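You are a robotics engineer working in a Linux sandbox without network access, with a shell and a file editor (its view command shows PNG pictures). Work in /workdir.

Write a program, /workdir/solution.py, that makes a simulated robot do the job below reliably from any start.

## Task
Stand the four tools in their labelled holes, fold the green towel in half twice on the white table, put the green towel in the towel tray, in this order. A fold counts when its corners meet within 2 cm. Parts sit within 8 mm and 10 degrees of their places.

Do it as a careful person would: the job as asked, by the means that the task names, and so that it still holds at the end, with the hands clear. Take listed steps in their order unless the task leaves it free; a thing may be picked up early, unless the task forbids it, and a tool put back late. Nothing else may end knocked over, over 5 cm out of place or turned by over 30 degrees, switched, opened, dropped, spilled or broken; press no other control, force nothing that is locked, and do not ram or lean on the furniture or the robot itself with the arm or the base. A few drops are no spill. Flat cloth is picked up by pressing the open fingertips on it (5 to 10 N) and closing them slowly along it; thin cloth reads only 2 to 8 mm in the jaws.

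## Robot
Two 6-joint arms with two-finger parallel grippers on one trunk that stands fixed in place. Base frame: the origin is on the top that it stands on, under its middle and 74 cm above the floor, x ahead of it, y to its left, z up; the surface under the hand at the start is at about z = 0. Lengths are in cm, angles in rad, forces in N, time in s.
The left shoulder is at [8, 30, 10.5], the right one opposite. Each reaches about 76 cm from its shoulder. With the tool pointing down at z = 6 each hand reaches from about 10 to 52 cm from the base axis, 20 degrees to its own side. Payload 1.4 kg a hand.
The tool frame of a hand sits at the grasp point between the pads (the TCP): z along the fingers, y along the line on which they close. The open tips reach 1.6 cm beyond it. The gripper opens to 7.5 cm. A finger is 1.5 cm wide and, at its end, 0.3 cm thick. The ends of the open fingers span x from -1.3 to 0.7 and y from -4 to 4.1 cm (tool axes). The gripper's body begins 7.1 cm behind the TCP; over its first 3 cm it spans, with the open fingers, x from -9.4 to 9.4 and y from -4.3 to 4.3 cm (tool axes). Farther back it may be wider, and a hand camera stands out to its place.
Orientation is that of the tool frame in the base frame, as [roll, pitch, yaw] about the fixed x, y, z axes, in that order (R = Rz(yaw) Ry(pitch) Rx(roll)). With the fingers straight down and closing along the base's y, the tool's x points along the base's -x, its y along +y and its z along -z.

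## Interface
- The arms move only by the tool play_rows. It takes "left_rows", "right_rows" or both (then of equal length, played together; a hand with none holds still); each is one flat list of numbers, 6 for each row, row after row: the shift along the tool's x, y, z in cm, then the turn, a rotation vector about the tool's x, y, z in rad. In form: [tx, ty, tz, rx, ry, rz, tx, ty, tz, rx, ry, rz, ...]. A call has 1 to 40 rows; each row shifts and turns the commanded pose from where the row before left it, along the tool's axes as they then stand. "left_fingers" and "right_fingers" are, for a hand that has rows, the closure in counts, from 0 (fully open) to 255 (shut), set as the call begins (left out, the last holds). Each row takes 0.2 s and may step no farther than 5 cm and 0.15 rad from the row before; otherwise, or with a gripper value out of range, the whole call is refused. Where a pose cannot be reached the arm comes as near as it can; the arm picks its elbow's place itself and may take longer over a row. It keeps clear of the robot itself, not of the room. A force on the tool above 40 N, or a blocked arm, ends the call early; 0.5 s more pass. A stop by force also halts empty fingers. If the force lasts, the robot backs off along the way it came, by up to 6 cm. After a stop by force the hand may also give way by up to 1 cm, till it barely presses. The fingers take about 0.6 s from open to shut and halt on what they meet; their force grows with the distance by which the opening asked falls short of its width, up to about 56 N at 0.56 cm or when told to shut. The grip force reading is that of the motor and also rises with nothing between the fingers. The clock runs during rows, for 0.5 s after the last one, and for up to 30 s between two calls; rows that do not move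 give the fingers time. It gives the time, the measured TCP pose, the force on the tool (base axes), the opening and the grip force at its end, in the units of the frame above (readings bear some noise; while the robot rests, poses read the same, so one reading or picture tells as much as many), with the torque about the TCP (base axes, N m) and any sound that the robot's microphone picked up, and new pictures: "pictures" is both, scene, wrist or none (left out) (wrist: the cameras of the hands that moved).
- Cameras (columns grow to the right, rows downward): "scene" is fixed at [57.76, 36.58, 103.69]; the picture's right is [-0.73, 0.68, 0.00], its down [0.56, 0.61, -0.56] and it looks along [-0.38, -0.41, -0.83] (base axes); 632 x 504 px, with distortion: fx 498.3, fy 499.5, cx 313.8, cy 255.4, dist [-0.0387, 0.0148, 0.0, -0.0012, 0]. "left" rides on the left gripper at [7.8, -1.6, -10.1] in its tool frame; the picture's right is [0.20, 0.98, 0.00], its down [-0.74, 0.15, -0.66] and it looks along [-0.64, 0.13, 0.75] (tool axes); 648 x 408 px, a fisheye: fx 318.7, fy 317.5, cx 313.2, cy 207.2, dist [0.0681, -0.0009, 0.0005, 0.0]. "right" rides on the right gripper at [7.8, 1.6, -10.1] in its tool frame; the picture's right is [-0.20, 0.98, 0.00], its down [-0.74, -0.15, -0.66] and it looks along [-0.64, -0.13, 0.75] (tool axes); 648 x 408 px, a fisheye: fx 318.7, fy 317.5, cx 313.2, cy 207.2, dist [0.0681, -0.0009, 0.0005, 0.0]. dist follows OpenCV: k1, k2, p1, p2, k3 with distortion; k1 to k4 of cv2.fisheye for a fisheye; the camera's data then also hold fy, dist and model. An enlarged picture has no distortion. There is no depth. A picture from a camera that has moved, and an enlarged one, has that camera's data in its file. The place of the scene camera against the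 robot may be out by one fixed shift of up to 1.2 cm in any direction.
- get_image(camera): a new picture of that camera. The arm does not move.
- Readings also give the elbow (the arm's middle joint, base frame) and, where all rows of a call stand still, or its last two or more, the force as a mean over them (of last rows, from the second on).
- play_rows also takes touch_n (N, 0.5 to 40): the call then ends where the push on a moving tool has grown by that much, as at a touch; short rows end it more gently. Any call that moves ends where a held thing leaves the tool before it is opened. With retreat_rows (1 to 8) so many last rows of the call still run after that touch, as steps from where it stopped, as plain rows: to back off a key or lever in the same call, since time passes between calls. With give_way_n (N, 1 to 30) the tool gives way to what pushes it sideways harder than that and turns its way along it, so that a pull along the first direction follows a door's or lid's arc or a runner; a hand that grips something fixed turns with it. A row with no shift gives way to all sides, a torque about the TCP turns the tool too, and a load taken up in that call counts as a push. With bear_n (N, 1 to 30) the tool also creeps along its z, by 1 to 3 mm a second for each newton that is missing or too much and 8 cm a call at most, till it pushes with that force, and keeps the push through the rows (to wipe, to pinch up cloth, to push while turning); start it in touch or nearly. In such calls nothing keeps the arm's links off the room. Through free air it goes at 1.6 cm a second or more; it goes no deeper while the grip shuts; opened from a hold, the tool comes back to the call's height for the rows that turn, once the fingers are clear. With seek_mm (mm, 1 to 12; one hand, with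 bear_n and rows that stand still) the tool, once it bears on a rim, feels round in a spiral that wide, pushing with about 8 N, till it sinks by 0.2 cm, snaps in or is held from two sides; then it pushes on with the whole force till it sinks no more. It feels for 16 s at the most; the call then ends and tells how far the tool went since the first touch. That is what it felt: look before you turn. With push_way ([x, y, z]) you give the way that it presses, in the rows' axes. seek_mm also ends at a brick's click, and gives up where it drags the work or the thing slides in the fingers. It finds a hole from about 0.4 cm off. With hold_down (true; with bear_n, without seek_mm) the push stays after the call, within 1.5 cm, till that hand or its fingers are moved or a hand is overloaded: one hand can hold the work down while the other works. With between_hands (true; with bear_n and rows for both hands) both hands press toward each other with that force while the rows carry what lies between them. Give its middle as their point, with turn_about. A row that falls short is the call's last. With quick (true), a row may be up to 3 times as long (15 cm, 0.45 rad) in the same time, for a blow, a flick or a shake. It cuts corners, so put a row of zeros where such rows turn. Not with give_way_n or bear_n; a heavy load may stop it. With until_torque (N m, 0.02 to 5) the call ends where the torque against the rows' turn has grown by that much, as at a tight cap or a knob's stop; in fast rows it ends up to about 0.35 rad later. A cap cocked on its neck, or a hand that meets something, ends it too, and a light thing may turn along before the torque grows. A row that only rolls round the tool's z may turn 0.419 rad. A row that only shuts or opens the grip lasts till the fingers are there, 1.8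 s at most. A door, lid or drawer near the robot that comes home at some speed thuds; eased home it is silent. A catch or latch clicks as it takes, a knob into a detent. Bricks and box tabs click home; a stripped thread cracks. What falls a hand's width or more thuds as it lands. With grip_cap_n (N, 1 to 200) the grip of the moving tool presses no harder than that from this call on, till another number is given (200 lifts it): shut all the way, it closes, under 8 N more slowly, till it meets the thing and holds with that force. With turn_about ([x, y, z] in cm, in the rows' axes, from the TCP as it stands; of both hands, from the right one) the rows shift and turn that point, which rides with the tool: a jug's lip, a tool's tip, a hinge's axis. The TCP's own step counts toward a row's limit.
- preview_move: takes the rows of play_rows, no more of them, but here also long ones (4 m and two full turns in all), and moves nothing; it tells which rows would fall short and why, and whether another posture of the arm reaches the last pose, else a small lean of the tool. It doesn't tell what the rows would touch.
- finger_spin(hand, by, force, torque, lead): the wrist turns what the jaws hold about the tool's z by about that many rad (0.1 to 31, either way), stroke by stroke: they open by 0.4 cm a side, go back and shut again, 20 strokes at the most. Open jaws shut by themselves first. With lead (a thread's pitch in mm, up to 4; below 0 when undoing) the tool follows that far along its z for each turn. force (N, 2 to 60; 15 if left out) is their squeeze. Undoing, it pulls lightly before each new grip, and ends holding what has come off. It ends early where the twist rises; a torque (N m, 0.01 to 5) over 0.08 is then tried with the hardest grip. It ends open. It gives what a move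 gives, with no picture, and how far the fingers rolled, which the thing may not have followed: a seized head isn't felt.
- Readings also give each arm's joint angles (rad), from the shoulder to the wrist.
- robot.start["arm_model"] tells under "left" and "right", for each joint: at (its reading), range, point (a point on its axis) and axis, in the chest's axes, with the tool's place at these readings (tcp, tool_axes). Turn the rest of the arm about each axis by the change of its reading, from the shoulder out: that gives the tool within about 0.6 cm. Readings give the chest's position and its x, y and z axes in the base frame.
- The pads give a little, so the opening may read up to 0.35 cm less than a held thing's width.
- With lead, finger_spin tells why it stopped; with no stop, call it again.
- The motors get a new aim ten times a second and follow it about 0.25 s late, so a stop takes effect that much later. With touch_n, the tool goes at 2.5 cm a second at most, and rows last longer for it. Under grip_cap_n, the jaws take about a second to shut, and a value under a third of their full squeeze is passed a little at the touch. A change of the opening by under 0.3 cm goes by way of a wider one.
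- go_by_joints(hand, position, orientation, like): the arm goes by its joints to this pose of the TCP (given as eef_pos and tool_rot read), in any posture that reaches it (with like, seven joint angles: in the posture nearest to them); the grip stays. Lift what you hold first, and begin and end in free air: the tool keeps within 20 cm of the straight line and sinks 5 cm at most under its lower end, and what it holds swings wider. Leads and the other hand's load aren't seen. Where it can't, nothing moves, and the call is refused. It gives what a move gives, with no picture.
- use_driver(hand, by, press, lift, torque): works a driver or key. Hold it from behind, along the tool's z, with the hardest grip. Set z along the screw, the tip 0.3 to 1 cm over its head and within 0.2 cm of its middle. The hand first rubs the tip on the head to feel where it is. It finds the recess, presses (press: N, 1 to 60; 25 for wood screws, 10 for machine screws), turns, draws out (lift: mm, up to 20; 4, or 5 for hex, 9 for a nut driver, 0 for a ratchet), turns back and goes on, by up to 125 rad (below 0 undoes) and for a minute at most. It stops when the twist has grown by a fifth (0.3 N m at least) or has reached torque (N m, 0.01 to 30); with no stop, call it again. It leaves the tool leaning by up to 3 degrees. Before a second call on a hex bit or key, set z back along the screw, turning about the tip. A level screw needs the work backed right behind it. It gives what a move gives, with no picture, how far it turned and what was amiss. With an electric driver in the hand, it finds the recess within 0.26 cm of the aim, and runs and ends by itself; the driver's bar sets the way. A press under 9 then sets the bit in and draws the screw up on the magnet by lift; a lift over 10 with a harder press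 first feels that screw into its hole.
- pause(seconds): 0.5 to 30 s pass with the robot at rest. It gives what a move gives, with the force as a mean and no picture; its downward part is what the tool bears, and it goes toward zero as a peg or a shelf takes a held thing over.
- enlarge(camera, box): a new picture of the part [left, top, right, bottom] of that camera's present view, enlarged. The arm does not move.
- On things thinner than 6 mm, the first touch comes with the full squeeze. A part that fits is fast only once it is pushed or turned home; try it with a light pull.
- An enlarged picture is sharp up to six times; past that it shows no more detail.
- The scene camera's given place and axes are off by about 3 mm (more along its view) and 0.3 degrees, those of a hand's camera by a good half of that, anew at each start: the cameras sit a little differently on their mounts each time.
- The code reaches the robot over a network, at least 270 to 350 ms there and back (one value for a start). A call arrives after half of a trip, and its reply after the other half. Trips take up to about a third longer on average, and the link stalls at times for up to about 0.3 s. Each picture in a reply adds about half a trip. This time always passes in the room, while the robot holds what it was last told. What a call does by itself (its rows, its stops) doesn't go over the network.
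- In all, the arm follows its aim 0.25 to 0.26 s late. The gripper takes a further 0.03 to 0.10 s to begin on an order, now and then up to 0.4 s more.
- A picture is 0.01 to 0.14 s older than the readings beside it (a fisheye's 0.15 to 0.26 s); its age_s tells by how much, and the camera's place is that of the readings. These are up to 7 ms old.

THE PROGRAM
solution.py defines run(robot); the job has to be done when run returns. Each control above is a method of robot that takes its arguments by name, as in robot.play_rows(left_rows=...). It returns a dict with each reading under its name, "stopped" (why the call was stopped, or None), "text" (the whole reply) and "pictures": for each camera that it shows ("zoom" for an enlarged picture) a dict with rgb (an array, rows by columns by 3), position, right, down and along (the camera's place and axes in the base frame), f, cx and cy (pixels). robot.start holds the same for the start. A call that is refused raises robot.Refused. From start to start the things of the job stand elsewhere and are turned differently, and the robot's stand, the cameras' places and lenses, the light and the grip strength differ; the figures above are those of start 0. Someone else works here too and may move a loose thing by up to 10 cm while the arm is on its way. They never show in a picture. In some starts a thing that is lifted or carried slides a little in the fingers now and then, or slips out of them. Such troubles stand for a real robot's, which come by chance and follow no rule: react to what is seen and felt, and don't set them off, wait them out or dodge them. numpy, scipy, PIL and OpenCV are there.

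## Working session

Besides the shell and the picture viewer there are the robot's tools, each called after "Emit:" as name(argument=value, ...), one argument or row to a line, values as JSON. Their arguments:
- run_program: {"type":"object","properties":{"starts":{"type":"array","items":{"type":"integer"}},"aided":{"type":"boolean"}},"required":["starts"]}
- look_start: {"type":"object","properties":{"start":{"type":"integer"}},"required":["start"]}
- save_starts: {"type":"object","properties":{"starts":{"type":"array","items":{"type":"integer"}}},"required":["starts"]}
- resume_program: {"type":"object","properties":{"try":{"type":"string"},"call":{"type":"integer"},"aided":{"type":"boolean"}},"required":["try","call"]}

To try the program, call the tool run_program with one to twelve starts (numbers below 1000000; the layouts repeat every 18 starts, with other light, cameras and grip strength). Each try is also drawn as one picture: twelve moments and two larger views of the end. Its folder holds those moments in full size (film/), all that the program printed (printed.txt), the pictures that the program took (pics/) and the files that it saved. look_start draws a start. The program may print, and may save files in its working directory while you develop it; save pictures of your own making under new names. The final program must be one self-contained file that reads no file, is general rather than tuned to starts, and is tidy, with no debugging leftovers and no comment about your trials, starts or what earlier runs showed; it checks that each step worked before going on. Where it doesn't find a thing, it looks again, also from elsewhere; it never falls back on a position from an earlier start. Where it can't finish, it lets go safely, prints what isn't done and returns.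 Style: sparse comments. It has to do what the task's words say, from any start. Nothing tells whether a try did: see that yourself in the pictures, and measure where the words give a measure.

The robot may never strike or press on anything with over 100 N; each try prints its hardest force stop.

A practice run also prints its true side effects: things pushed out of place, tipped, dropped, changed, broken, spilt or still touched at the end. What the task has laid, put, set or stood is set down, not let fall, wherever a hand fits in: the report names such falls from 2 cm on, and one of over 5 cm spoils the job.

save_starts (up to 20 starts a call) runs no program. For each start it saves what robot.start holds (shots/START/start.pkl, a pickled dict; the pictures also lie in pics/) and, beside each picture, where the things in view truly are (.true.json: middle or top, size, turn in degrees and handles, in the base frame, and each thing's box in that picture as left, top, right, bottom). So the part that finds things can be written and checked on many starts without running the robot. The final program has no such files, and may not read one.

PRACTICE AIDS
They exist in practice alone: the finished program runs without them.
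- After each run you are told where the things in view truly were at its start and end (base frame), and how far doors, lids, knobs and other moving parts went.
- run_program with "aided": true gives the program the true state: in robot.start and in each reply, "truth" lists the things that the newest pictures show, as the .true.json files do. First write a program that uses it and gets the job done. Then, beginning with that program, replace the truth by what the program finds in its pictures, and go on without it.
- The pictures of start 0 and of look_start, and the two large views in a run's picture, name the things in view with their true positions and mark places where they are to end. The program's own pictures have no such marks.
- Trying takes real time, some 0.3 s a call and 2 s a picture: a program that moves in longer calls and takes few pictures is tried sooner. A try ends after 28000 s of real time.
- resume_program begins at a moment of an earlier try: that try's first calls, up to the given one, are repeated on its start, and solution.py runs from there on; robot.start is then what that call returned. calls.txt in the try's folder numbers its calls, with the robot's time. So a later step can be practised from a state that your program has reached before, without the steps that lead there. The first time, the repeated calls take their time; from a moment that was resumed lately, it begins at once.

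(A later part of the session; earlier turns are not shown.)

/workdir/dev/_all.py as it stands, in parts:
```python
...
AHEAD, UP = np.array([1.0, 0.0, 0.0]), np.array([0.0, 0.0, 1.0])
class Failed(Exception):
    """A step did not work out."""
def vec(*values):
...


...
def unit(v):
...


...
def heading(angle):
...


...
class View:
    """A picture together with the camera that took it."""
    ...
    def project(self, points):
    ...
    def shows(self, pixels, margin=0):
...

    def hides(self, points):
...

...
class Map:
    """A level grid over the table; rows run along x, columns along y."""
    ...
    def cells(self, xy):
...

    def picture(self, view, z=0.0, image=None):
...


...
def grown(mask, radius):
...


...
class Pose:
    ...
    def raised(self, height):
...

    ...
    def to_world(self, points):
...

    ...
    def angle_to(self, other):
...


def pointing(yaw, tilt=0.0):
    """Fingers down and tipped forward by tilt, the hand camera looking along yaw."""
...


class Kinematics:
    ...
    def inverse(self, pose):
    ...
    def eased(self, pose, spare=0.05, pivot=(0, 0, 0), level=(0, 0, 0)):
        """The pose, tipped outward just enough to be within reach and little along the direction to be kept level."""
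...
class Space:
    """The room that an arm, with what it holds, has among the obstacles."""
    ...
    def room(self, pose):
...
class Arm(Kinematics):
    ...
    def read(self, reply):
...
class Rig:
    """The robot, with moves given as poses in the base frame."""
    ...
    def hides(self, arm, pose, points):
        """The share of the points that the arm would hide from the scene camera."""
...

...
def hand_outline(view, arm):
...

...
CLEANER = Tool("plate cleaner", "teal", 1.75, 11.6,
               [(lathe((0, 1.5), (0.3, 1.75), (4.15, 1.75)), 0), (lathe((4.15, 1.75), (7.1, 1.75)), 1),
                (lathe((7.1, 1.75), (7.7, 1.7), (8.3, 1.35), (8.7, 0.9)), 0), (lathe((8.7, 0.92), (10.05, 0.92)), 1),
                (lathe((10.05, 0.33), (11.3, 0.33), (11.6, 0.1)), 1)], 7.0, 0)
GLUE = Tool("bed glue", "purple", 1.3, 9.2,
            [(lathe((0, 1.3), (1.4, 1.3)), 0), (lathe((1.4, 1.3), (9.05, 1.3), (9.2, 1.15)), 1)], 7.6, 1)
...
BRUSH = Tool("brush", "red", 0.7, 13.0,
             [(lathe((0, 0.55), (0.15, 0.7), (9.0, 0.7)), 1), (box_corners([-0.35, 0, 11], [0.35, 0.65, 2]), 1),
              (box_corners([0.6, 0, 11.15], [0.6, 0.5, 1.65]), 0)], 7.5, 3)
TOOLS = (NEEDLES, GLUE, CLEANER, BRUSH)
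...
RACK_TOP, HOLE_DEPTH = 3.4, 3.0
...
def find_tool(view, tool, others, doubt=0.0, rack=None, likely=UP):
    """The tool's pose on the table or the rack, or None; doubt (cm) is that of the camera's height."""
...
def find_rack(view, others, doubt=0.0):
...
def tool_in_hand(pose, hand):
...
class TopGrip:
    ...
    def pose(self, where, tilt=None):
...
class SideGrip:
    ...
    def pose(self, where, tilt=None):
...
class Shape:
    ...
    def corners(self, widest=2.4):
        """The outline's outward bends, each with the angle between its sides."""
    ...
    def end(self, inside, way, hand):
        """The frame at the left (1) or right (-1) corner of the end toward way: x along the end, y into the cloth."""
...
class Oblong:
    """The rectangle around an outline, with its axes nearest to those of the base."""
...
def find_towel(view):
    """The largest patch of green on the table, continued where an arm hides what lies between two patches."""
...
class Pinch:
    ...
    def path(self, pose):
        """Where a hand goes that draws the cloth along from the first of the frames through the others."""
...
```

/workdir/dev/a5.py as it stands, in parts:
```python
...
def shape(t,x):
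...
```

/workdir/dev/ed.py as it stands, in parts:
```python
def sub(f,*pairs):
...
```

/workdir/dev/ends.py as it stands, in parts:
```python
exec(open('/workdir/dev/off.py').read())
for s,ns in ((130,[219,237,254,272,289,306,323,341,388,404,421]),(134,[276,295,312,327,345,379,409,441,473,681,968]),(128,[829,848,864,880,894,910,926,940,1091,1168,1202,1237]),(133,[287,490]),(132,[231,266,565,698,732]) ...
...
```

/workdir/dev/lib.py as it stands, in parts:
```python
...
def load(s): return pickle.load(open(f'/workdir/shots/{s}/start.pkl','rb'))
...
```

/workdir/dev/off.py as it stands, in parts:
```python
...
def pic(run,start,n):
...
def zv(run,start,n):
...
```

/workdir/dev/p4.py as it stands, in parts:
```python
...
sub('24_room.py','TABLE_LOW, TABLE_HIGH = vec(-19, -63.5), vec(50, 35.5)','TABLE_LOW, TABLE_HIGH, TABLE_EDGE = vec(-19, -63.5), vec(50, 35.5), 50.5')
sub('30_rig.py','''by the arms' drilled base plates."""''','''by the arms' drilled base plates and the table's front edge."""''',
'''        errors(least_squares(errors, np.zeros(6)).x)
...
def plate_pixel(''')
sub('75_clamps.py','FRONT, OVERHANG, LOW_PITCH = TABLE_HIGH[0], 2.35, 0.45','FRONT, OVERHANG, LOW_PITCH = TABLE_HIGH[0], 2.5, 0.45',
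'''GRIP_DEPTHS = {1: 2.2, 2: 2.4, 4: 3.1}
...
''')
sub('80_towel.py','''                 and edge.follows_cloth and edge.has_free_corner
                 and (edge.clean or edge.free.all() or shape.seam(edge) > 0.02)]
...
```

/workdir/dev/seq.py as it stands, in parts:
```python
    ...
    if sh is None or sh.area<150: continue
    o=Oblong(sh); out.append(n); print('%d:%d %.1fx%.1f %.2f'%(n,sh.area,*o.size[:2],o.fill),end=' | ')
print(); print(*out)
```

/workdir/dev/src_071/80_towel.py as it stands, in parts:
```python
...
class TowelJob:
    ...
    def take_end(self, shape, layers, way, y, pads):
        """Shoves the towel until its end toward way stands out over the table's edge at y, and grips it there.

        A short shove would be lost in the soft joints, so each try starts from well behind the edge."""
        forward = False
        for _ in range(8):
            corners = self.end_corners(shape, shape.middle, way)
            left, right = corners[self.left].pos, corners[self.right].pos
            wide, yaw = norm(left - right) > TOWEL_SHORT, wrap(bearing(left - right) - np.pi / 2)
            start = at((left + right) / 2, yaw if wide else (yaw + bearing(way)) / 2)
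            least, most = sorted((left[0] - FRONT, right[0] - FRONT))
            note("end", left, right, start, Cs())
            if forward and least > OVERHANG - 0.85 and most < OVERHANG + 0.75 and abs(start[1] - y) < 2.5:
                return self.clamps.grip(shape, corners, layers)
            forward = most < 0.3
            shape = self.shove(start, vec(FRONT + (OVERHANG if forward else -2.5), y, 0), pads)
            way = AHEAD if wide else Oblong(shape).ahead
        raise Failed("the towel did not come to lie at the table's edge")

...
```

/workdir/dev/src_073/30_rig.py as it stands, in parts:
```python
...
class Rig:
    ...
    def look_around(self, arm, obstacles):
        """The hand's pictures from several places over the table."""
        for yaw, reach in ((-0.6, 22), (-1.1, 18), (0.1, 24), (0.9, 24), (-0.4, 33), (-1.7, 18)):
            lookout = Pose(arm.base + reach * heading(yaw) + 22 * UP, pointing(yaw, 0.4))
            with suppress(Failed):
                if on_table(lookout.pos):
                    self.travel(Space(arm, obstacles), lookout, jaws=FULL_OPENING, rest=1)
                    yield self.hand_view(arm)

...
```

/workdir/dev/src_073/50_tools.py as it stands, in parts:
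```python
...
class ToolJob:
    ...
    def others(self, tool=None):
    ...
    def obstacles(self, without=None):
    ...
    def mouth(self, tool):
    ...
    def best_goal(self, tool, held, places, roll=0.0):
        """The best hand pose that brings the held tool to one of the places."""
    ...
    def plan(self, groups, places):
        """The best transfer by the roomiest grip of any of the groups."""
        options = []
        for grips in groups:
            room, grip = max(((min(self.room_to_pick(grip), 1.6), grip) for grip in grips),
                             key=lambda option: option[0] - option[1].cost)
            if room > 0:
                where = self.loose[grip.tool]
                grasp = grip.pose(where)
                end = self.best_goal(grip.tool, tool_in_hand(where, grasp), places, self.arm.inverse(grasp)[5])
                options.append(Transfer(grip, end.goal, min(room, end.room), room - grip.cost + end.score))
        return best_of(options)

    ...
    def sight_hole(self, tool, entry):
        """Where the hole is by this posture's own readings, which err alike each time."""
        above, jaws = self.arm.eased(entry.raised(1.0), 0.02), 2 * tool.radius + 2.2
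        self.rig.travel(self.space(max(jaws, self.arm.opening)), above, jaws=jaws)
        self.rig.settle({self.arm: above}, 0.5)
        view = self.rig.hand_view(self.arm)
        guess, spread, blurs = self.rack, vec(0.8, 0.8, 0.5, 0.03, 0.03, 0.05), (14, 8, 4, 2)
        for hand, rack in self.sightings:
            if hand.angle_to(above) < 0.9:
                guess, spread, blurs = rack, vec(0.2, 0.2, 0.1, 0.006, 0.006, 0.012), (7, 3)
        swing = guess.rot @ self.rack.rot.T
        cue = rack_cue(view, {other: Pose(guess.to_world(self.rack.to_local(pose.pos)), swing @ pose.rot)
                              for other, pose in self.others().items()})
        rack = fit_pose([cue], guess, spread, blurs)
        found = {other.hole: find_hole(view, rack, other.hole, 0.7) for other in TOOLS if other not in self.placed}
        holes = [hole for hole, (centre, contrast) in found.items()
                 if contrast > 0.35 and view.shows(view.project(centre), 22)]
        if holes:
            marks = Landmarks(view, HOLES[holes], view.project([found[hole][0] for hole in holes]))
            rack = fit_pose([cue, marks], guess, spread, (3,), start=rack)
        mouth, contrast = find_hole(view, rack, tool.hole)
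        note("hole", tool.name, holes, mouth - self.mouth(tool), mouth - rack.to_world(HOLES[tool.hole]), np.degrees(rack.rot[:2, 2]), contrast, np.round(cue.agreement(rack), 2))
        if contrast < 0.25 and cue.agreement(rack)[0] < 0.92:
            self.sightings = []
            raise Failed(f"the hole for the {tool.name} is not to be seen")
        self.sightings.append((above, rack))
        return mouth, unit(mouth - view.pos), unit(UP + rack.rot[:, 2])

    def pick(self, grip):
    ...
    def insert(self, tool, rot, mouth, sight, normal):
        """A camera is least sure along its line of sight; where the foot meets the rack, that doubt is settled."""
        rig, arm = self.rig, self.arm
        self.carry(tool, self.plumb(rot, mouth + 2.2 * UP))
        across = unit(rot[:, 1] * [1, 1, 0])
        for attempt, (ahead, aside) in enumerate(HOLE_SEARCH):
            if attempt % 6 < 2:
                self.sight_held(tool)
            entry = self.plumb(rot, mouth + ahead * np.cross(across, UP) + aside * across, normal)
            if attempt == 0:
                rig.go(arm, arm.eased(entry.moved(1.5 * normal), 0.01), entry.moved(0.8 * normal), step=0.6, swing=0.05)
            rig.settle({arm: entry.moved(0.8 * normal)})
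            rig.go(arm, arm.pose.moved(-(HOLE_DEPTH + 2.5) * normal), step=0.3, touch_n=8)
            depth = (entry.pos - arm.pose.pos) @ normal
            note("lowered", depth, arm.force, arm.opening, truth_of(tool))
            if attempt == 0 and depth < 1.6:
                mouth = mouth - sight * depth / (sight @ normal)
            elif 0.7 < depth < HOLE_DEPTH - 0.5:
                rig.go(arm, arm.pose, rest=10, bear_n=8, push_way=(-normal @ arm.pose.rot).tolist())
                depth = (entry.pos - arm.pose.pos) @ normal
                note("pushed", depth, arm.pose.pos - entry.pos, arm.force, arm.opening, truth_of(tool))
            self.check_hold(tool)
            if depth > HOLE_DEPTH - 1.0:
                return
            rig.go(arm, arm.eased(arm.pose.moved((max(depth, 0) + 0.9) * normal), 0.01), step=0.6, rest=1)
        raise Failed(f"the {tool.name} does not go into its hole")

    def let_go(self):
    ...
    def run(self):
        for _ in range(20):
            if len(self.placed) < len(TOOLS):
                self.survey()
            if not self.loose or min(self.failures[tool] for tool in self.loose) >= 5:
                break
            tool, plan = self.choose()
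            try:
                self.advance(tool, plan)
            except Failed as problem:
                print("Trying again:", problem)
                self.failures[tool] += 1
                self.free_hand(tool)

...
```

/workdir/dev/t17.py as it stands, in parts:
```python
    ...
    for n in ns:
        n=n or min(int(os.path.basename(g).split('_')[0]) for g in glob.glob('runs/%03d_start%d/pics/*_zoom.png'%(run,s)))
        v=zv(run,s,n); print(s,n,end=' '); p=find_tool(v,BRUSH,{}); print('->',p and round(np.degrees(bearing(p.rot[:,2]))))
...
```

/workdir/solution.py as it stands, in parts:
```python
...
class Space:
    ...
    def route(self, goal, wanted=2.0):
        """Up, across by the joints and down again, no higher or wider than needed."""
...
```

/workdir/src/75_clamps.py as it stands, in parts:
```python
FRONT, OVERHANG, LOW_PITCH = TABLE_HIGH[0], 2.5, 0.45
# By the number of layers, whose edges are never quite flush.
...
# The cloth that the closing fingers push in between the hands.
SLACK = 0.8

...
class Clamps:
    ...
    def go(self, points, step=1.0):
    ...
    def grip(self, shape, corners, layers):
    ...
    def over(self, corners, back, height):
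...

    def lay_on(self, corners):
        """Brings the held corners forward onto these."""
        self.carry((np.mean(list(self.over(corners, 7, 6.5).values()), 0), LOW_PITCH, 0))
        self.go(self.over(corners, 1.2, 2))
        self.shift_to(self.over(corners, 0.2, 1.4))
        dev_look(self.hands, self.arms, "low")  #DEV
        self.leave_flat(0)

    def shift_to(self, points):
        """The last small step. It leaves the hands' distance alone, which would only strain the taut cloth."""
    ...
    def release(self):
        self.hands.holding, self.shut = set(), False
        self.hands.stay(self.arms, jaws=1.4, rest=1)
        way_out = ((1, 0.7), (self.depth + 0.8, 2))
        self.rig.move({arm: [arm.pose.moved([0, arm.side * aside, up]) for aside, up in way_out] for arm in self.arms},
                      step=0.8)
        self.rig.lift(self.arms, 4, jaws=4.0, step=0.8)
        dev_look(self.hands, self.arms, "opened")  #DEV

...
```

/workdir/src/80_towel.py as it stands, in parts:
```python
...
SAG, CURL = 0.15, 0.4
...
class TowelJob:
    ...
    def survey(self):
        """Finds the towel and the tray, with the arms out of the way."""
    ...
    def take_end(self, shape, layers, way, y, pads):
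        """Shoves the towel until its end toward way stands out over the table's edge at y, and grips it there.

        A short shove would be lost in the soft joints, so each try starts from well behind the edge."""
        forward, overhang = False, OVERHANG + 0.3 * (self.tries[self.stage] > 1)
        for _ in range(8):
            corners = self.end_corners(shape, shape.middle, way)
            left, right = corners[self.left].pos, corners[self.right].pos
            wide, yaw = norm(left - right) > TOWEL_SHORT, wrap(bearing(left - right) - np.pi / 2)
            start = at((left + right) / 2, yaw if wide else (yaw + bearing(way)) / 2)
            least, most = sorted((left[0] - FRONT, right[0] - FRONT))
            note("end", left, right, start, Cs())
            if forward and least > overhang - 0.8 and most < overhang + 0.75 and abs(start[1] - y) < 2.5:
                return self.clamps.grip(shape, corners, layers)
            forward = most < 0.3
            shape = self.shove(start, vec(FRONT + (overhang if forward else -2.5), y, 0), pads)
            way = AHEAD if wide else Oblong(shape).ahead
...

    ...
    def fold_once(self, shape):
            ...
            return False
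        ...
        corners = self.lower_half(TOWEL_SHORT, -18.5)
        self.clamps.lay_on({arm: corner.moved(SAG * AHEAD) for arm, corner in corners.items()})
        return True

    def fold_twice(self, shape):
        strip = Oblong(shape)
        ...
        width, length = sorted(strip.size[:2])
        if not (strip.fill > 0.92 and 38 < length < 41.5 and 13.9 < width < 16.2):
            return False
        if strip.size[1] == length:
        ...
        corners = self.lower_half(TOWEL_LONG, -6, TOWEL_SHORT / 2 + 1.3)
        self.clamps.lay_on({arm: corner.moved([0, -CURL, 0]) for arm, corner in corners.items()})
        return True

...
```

View /workdir/v/m.png

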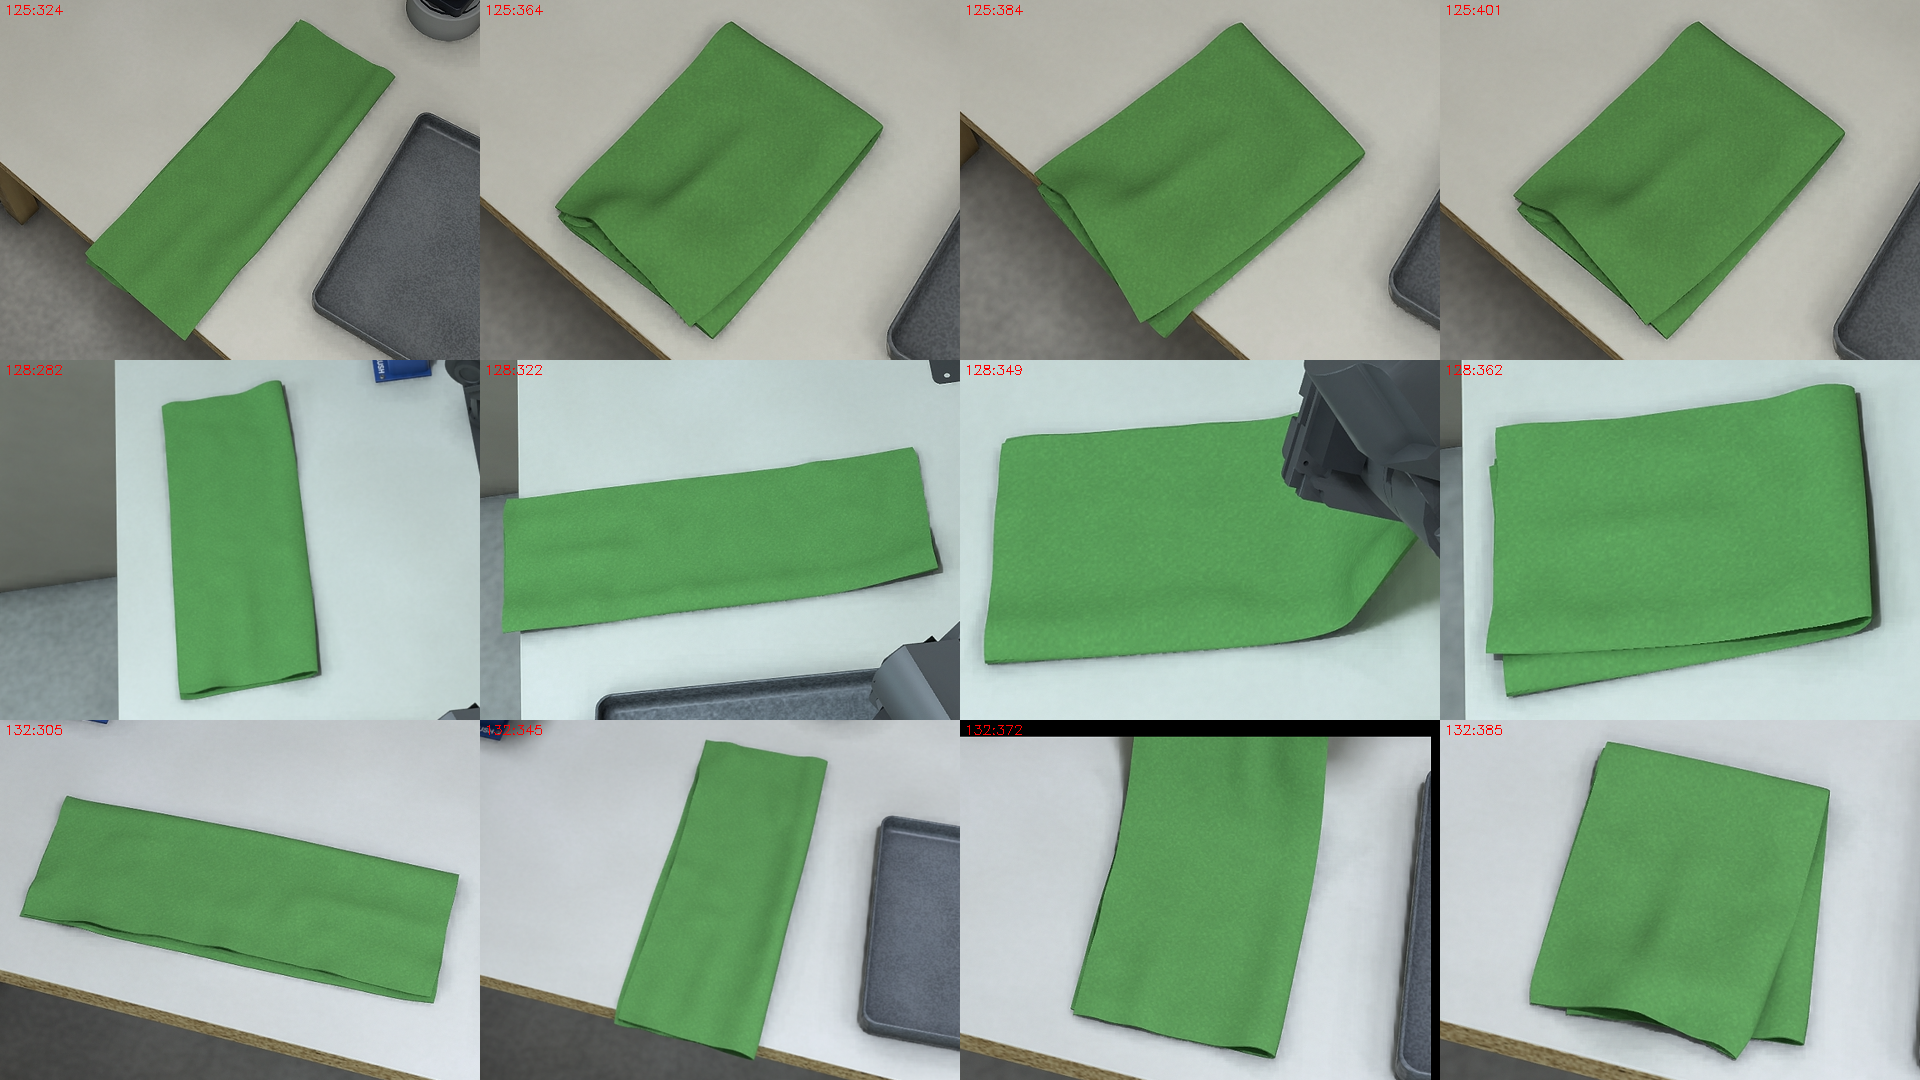

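```bash
cd /workdir && cat > dev/packs.py <<'E'
exec(open('/workdir/dev/off.py').read())
from multiprocessing import Pool
def one(a):
    run,s=a; out=[]; prev=False
    zs=sorted(int(os.path.basename(g).split('_')[0]) for g in glob.glob('runs/%03d_start%d/pics/*_zoom.png'%(run,s)))
    last=None
    for n in zs:
        if n<250: continue
        v=zv(run,s,n); sh=find_towel(v)
        if sh is None: continue
        o=Oblong(sh); ispack=17.5<o.size[0]<22.5 and 13<o.size[1]<18.5 and o.fill>0.86
        if ispack and not prev:
            m=Map(o.pose.pos-[1,10,0],o.pose.pos+[12,10,0],0.0625); im=cv2.resize(m.picture(v,0.6)[...,::-1].copy(),(320,208))
            im=np.clip(im.astype(float)+1.5*(im-cv2.GaussianBlur(im,(0,0),4).astype(float)),0,255).astype(np.uint8)
            for k in (1,-1):
                p=last.end(vec(38,-6,0),AHEAD,k).pos; c=m.cells(p); cv2.circle(im,(int(c[1]),int(c[0])),3,(0,0,255),1)
            cv2.putText(im,'%d:%d %.1fx%.1f %.2f'%(s,n,*o.size[:2],o.fill),(60,14),0,0.45,(255,255,255),1); out.append(im)
        prev=ispack; last=sh
    return out
jobs=[(int(d[5:8]),int(d.split('start')[1])) for r in sys.argv[1:] for d in sorted(glob.glob('runs/%03d_start*'%int(r)))]
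ims=sum(Pool(8).map(one,jobs),[])
while len(ims)%6: ims.append(ims[0]*0)
cv2.imwrite('v/m.png',np.vstack([np.hstack(ims[i:i+6]) for i in range(0,len(ims),6)]))
E
time OMP_NUM_THREADS=1 OPENBLAS_NUM_THREADS=1 timeout 200 python3 dev/packs.py 70 71 73; grep -n "^SAG, CURL\|^SAG\|^CURL" dev/final_07*.py
```

```text
dev/final_070.py:1807:CURL = 0.4
dev/final_071.py:1817:SAG, CURL = 0.3, 0.4
dev/final_073.py:1841:SAG, CURL = 0.15, 0.4
real	0m27.759s
user	0m47.325s
sys	0m5.844s
```

View /workdir/v/m.png

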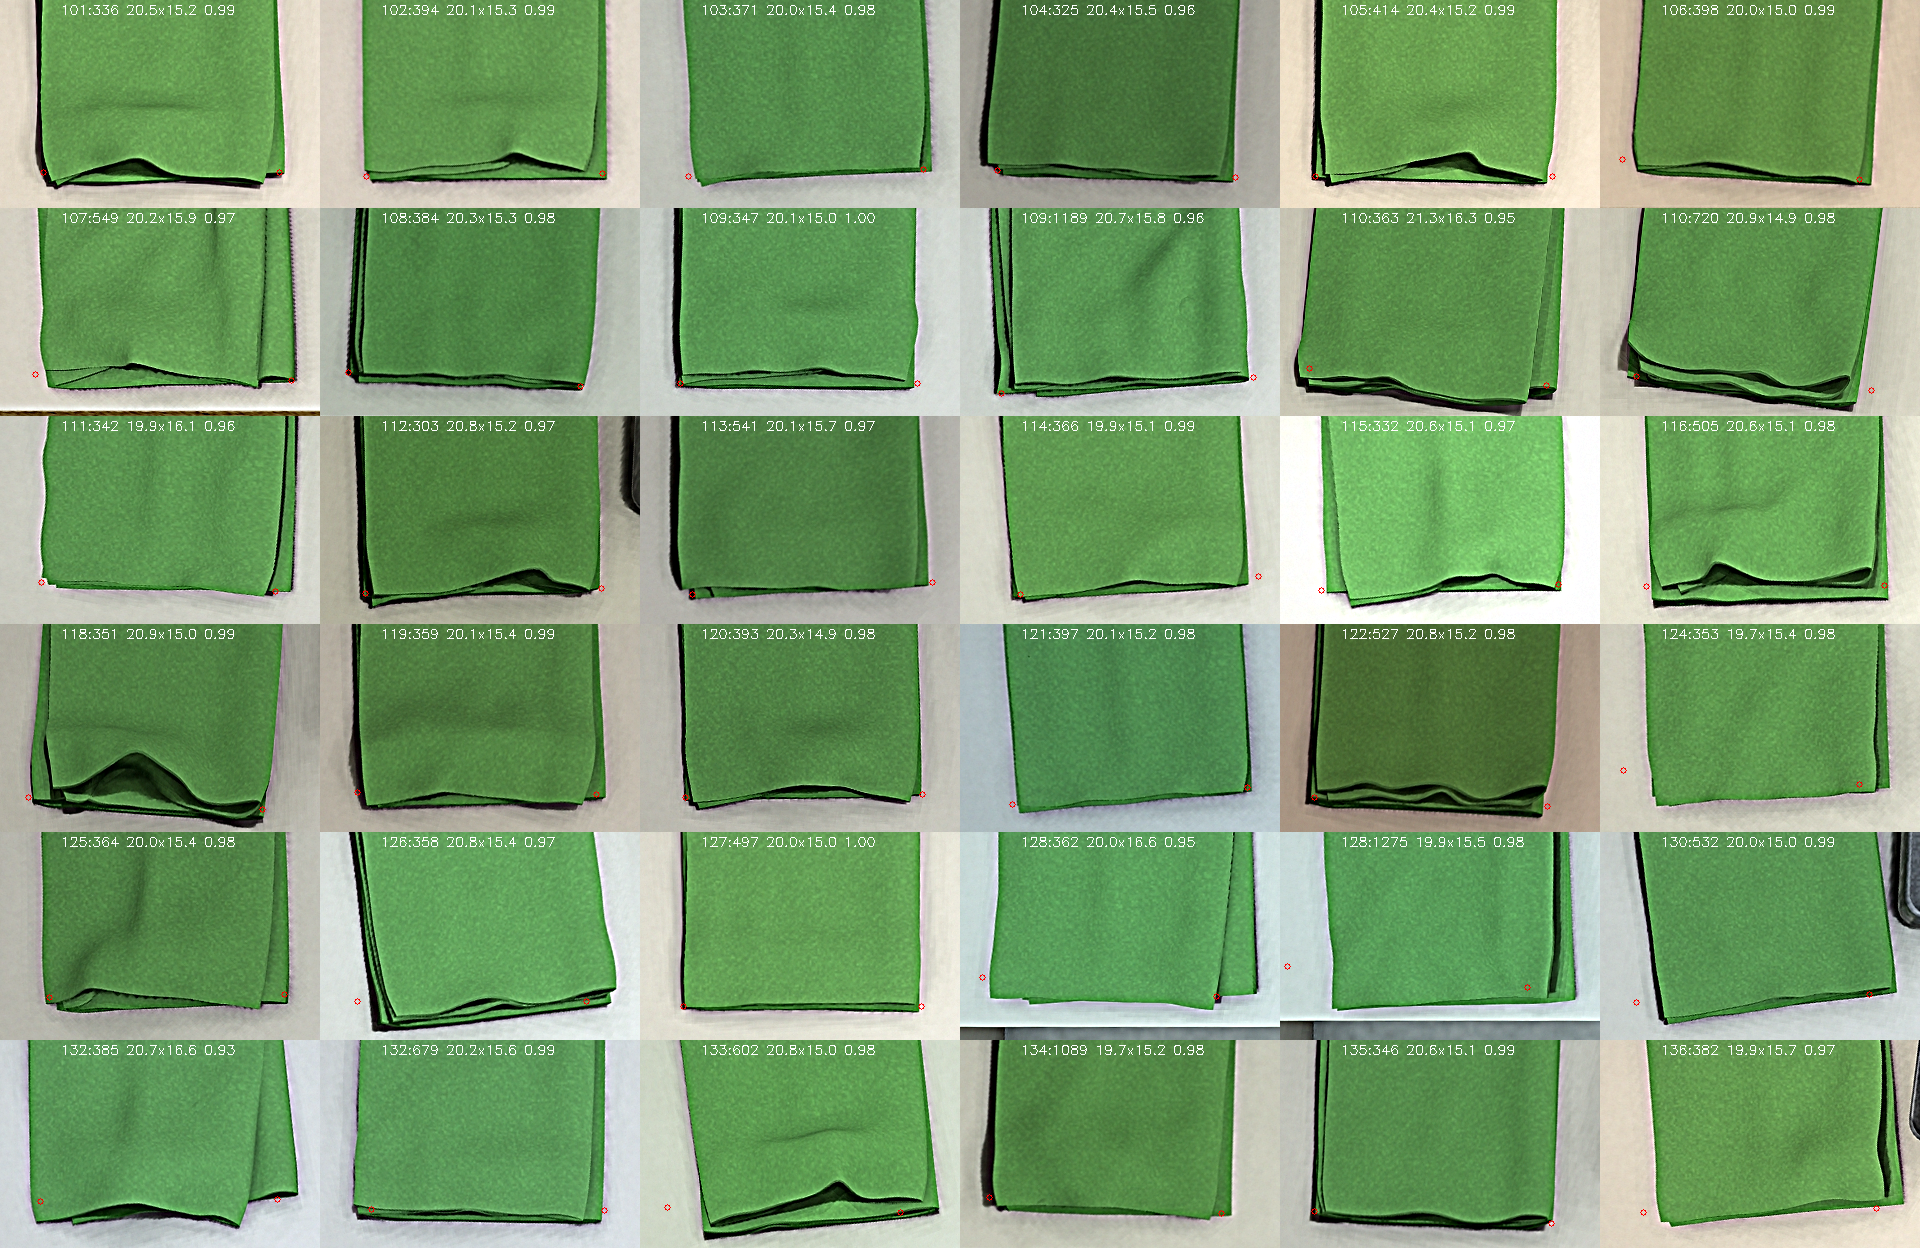

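```bash
cd /workdir && cat > dev/cover.py <<'E'
exec(open('/workdir/dev/off.py').read())
import pickle
st=pickle.load(open('runs/075_start131/log.pkl','rb'))[3]
for p in st['pictures'].values(): p['rgb']=cv2.imdecode(p['rgb'],1)
R=type('R',(),{'start':st}); rig=Rig(R)
arm=rig.right; v=View(st['pictures']['right']); v.blind=grown(hand_outline(v,arm),5)
cam=tool_in_hand(Pose(v.pos,v.rot),arm.pose)
pts=np.array([[x,y,3] for x in range(10,50,4) for y in range(-60,5,4)],float)
for yaw,reach,z,roll in eval(sys.argv[1]):
    L=arm.eased(Pose(arm.base+reach*heading(yaw)+z*UP,pointing(yaw+roll,0)))
    if L is None: print(yaw,reach,z,roll,'none'); continue
    v.pos,v.rot=L.to_world(cam.pos),L.rot@cam.rot
    px=v.project(pts); ok=v.shows(px,25)&~v.hides(pts)
    print(yaw,reach,z,roll,'tilt %.2f room %.1f'%(np.arccos(-L.rot[2,2]),Space(arm).room(L)),v.pos.round(0))
    for r in ok.reshape(10,-1): print('   ',''.join('#' if o else '.' for o in r))
E
python3 dev/cover.py "[(-0.6,22,22,0),(0.5,22,22,-1.5),(-0.9,32,20,1.6),(-0.5,13,18,0),(0.2,34,20,-1.9)]" | paste - - - - - - - - - - - | tr -s ' ' | cut -c1-300
```

```text
-0.6 22 22 0 tilt 0.28 room 11.2 [ 17. -35. 30.]	 ##...............	 ##...............	 ###..............	 ####.............	 #####............	 ######...........	 #######..........	 ########.........	 #########........	 ###.#######......
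0.5 22 22 -1.5 tilt 0.28 room 13.3 [ 20. -13. 32.]	 ###########......	 ..#########......	 ....#######......	 ......#####......	 ........####.....	 ......######.....	 ...#########.....	 .############....	 .############....	 .#######..####...
-0.9 32 20 1.6 tilt 0.14 room 3.8 [ 18. -58. 30.]	 ......#..........	 .....####........	 ...########......	 ..###########....	 ################.	 ####..###########	 #####.......#####	 ######.........##	 ######..........#	 ..#####..........
-0.5 13 18 0 tilt 0.24 room 2.7 [ 9. -30. 26.]	 #####............	 ######...........	 #######..........	 ########.........	 ..########.......	 .##########......	 ######.######....	 #####..######....	 #####..######....	 #####..######....
0.2 34 20 -1.9 tilt 0.14 room 21.9 [ 41. -16. 30.]	 ......#####......	 ......######.....	 .......######....	 .......######....	 ..##....#####....	 .######.####.....	 .###########.....	 .##########......	 ###########......	 ......####.......
```

```bash
cd /workdir && python3 - <<'E'
import sys; sys.path.insert(0,'dev')
from ed import *
sub('30_rig.py','''        for yaw, reach in ((-0.6, 22), (-1.1, 18), (0.1, 24), (0.9, 24), (-0.4, 33), (-1.7, 18)):
            lookout = Pose(arm.base + reach * heading(yaw) + 22 * UP, pointing(yaw, 0.4))
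''','''        for yaw, reach, roll in ((-0.5, 13, 0), (-0.9, 31, 1.6), (0.5, 22, -1.5), (0.2, 34, -1.9), (0.9, 20, 0),
                                 (-0.4, 30, 0), (-1.6, 15, 0)):
            lookout = arm.eased(Pose(arm.base + reach * heading(yaw) + 20 * UP, pointing(yaw + roll)))
''')
sub('50_tools.py','''            if hand.angle_to(above) < 0.9:
''','''            if hand.rot[:, 2] @ above.rot[:, 2] > 0.7:
''','''        return mouth, unit(mouth - view.pos), unit(UP + rack.rot[:, 2])
''','''        sight = unit(mouth - view.pos)
        return mouth + sight * max(RACK_TOP - 0.4 - mouth[2], 0) / sight[2], sight, unit(UP + rack.rot[:, 2])
''','''        raise Failed(f"the {tool.name} does not go into its hole")
''','''        self.sightings.pop()
        raise Failed(f"the {tool.name} does not go into its hole")
''','''                end = self.best_goal(grip.tool, tool_in_hand(where, grasp), places, self.arm.inverse(grasp)[5])
''','''                roll = self.arm.inverse(grasp)[5] + 0.8 * self.failures[grip.tool]
                end = self.best_goal(grip.tool, tool_in_hand(where, grasp), places, roll)
''','''            if len(self.placed) < len(TOOLS):
                self.survey()
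''','''            if len(self.placed) < len(TOOLS):
                self.survey()
''')
sub('75_clamps.py','TABLE_HIGH[0], 2.5, 0.45','TABLE_HIGH[0], 2.25, 0.45',
'''    def lay_on(self, corners):
        """Brings the held corners forward onto these."""
''','''    def lay_on(self, corners, height):
        """Brings the held corners forward onto these, the lower fingers passing just over the cloth below."""
''','''        self.go(self.over(corners, 1.2, 2))
        self.shift_to(self.over(corners, 0.2, 1.4))
''','''        self.go(self.over(corners, 1.2, height + 0.6))
        self.shift_to(self.over(corners, 0.2, height))
''','way_out = ((1, 0.7), (self.depth + 0.8, 2))','way_out = ((0.8, 0.8), (self.depth + 0.8, 2.1))','SLACK = 0.8','SLACK = 0.6')
sub('80_towel.py','''        forward, overhang = False, OVERHANG + 0.3 * (self.tries[self.stage] > 1)
        for _ in range(8):
''','''        forward = False
        for attempt in range(8):
''','''            if forward and least > overhang - 0.8 and most < overhang + 0.75 and abs(start[1] - y) < 2.5:
''','''            leeway = 0.7 + 0.05 * attempt
            if forward and least > OVERHANG - leeway and most < OVERHANG + leeway and abs(start[1] - y) < 2.5:
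''','(overhang if forward','(OVERHANG if forward','SAG, CURL = 0.15, 0.4','SAG, CURL = 0.15, 0.3',
'''for arm, corner in corners.items()})
        return True

    def fold_twice''','''for arm, corner in corners.items()}, 1.4)
        return True

    def fold_twice''','''[0, -CURL, 0]) for arm, corner in corners.items()})''','''[0, -CURL, 0]) for arm, corner in corners.items()}, 1.8)''',
'''        if not (strip.fill > 0.92 and 38 < length < 41.5 and 13.9 < width < 16.2):
''','''        slant = abs(shape.view.pos - shape.middle)[1] / shape.view.pos[2]
        if not (strip.fill > 0.92 and 38 < length < 41.2 + 0.8 * slant and 13.9 < width < 16.2):
''')
E
cat > dev/rep.py <<'E'
exec(open('/workdir/dev/off.py').read())
import pickle
def note(*a): print(*a)
np.set_printoptions(precision=2,suppress=True)
f=open('runs/075_start131/log.pkl','rb'); L={}
while True:
    try: n,name,kw,r=pickle.load(f)
    except EOFError: break
    for p in r['pictures'].values(): p['rgb']=cv2.imdecode(p['rgb'],1)
    L[n]=r
rig=Rig(type('R',(),{'start':L[0]})); J=ToolJob(rig); arm=rig.right
def hv(n):
    arm.read(L[n-1]); v=View(L[n]['pictures']['right']); v.blind=grown(hand_outline(v,arm),5); return v
z=View(L[4]['pictures']['zoom']); z.pos=z.pos+[0.03,-0.22,0.06]
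J.loose={t:find_tool(z,t,{}) for t in (CLEANER,GLUE,BRUSH)}; J.rack=find_rack(z,J.others())
rig.travel=rig.settle=lambda *a,**k:0
v=hv(21); rig.hand_view=lambda a:v; J.sight_hole(GLUE,arm.pose.raised(-1))
del J.loose[GLUE]; J.placed[GLUE]=Pose(J.mouth(GLUE)-3*UP,np.eye(3))
for which in (0,1):
    v=hv(55)
    if which: b=v.blind; v=pic(73,131,74); v.blind=b
    keep=J.sightings[:1]
    for J.sightings in (keep[:],[]): print(J.sight_hole(CLEANER,arm.pose.raised(-1))[0])
    J.sightings=keep
E
python3 dev/rep.py; (python3 dev/dry2.py 3 4 | tail -3) & (python3 dev/dry.py 3 | tail -3); wait
```

```text
brush 161 0.9125057260650481 0.0
brush -21 0.7842170160295932 0.0
rack [ 15.35 -46.05   0.  ] [0.09 0.66] 0.9841424737740913
hole bed glue [2, 1, 0, 3] [0.76 1.53 0.14] [-0.   -0.01 -0.  ] [ 4.62 -2.71] 0.8180022239685059 [0.95 1.  ]
hole plate cleaner [0] [ 1.35  1.5  -0.07] [-0.01 -0.    0.  ] [ 4.24 -2.49] 0.5761681199073792 [0.97 0.63]
[ 16.69 -51.27   3.33]
hole plate cleaner [0] [ 1.33  1.56 -0.04] [0.14 0.01 0.  ] [-0.11  0.59] 0.551156222820282 [0.85 0.61]
[ 16.68 -51.21   3.36]
hole plate cleaner [0] [ 1.29  1.54 -0.05] [-0.01 -0.    0.  ] [ 4.3  -2.45] 0.5492346286773682 [0.96 0.63]
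[ 16.64 -51.22   3.35]
hole plate cleaner [0] [ 1.63  0.89 -1.25] [ 0.19  0.01 -0.03] [ 8.93 10.21] 0.44307956099510193 [0.93 0.65]
[ 16.79 -51.4    3.  ]
3 diag True -0.2 513 | 3 diag True 0.06 312 | 3 diag True -0.24 516 | 3 diag True 0.05 397 | 3 smooth True 0.06 271 | 3 once True 0.07 808 rim 1.4 carry<draw_in gap 6.5 come_down<shove | once True 0.06 820 rim 1.4 carry<draw_in gap 6.7 come_down<shove | twice True 0.08 878 rim 1.7 carry<draw_in gap 3.5 shove<shove | twice True 0.06 891 rim 1.7 carry<draw_in gap 3.4 press<shove | back True 0.16 80 rim 99.0 carry<draw_in gap 39.5 lift<shove | back True 0.16 80 rim 9.3 press<shove gap 27.2 lift<shove | letgo [ 30.05 -18.55   9.06] 0.06 276 rim 1.3 carry<<lambda> gap 30.0 grip<<lambda> | letgo [30.  -6.   9.1] 0.16 303 rim 1.6 carry<<lambda> gap 5.6 grip<<lambda> | put True 0.09 470 rim 0.1 leave_flat<put_away gap 4.6 grip<take_end | 
4 once True 0.07 813 rim 0.1 leave_flat<lay_on gap 6.7 come_down<shove | once True 0.06 820 rim 1.9 leave_flat<lay_on gap 6.7 come_down<shove | twice True 0.06 878 rim 1.4 leave_flat<lay_on gap 3.2 shove<shove | twice True 0.08 897 rim 1.4 leave_flat<lay_on gap 4.1 shove<shove | back True 0.16 80 rim 99.0 leave_flat<lay_on gap 39.5 lift<shove | back True 0.16 79 rim 6.3 press<shove gap 27.2 lift<shove | letgo [ 30.05 -18.55   9.06] 0.06 276 rim 1.7 stay<release gap 30.0 grip<<lambda> | letgo [30.  -6.   9.1] 0.16 303 rim 1.6 stay<release gap 5.6 grip<<lambda> | put True 0.09 459 rim 0.0 leave_flat<put_away gap 4.6 grip<take_end | 
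```

```bash
cd /workdir && python3 - <<'E'
import sys; sys.path.insert(0,'dev')
from ed import *
sub('50_tools.py','''            if hand.rot[:, 2] @ above.rot[:, 2] > 0.7:
''','''            if hand.angle_to(above) < 0.9 or hand.rot[:, 2] @ above.rot[:, 2] > 0.9:
''','0.012), (7, 3)','0.012), (11, 6, 3)')
E
cat >> dev/rep.py <<'E'
for a in rig.arms:
    for yaw, reach, roll in ((-0.5, 13, 0), (-0.9, 31, 1.6), (0.5, 22, -1.5), (0.2, 34, -1.9), (0.9, 20, 0),(-0.4, 30, 0), (-1.6, 15, 0)):
        p=a.eased(Pose(a.base + reach * heading(yaw) + 20 * UP, pointing(yaw + roll))); print(a.name,p.pos,round(Space(a,J.obstacles()).room(p),1),len(Space(a,J.obstacles()).route(p)))
E
python3 dev/rep.py | tail -23; python3 build.py final; awk 'length>120' solution.py; cp solution.py dev/final_079.py
```

```text
hole bed glue [2, 1, 0, 3] [0.76 1.53 0.14] [-0.   -0.01 -0.  ] [ 4.62 -2.71] 0.8180022239685059 [0.95 1.  ]
hole plate cleaner [0] [ 1.35  1.5  -0.07] [-0.01 -0.    0.  ] [ 4.24 -2.49] 0.5762864351272583 [0.97 0.63]
[ 16.69 -51.27   3.33]
hole plate cleaner [0] [ 1.33  1.56 -0.04] [0.14 0.01 0.  ] [-0.11  0.59] 0.551156222820282 [0.85 0.61]
[ 16.68 -51.21   3.36]
hole plate cleaner [0] [ 1.3   1.54 -0.05] [-0.01 -0.    0.  ] [ 4.31 -2.45] 0.5497926473617554 [0.96 0.63]
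[ 16.64 -51.23   3.35]
hole plate cleaner [0] [ 1.63  0.89 -1.25] [ 0.19  0.01 -0.03] [ 8.93 10.21] 0.44307956099510193 [0.93 0.65]
[ 16.79 -51.4    3.  ]
left [17.41 23.77 20.  ] 3.9 14
left [25.27  5.72 20.  ] 13.8 15
left [25.31 40.55 20.  ] 14.9 12
left [39.32 36.75 20.  ] 22.2 18
left [18.43 45.67 20.  ] 8.9 15
left [33.63 18.32 20.  ] 14.8 8
left [ 5.56 15.01 20.  ] 3.7 22
right [ 17.41 -36.23  20.  ] 3.9 11
right [ 25.27 -54.28  20.  ] 4.6 20
right [ 25.31 -19.45  20.  ] 6.9 21
right [ 39.32 -23.25  20.  ] 6.6 22
right [ 18.43 -14.33  20.  ] 7.9 26
right [ 33.63 -41.68  20.  ] 6.1 13
right [  5.56 -44.99  20.  ] 5.3 8
```

```bash
cd /workdir && cmp solution.py dev/final_079.py && echo same && wc -l solution.py && awk 'length>120' solution.py | head && python3 -c "import ast;ast.parse(open('solution.py').read())"
```

```text
same
2156 solution.py
```

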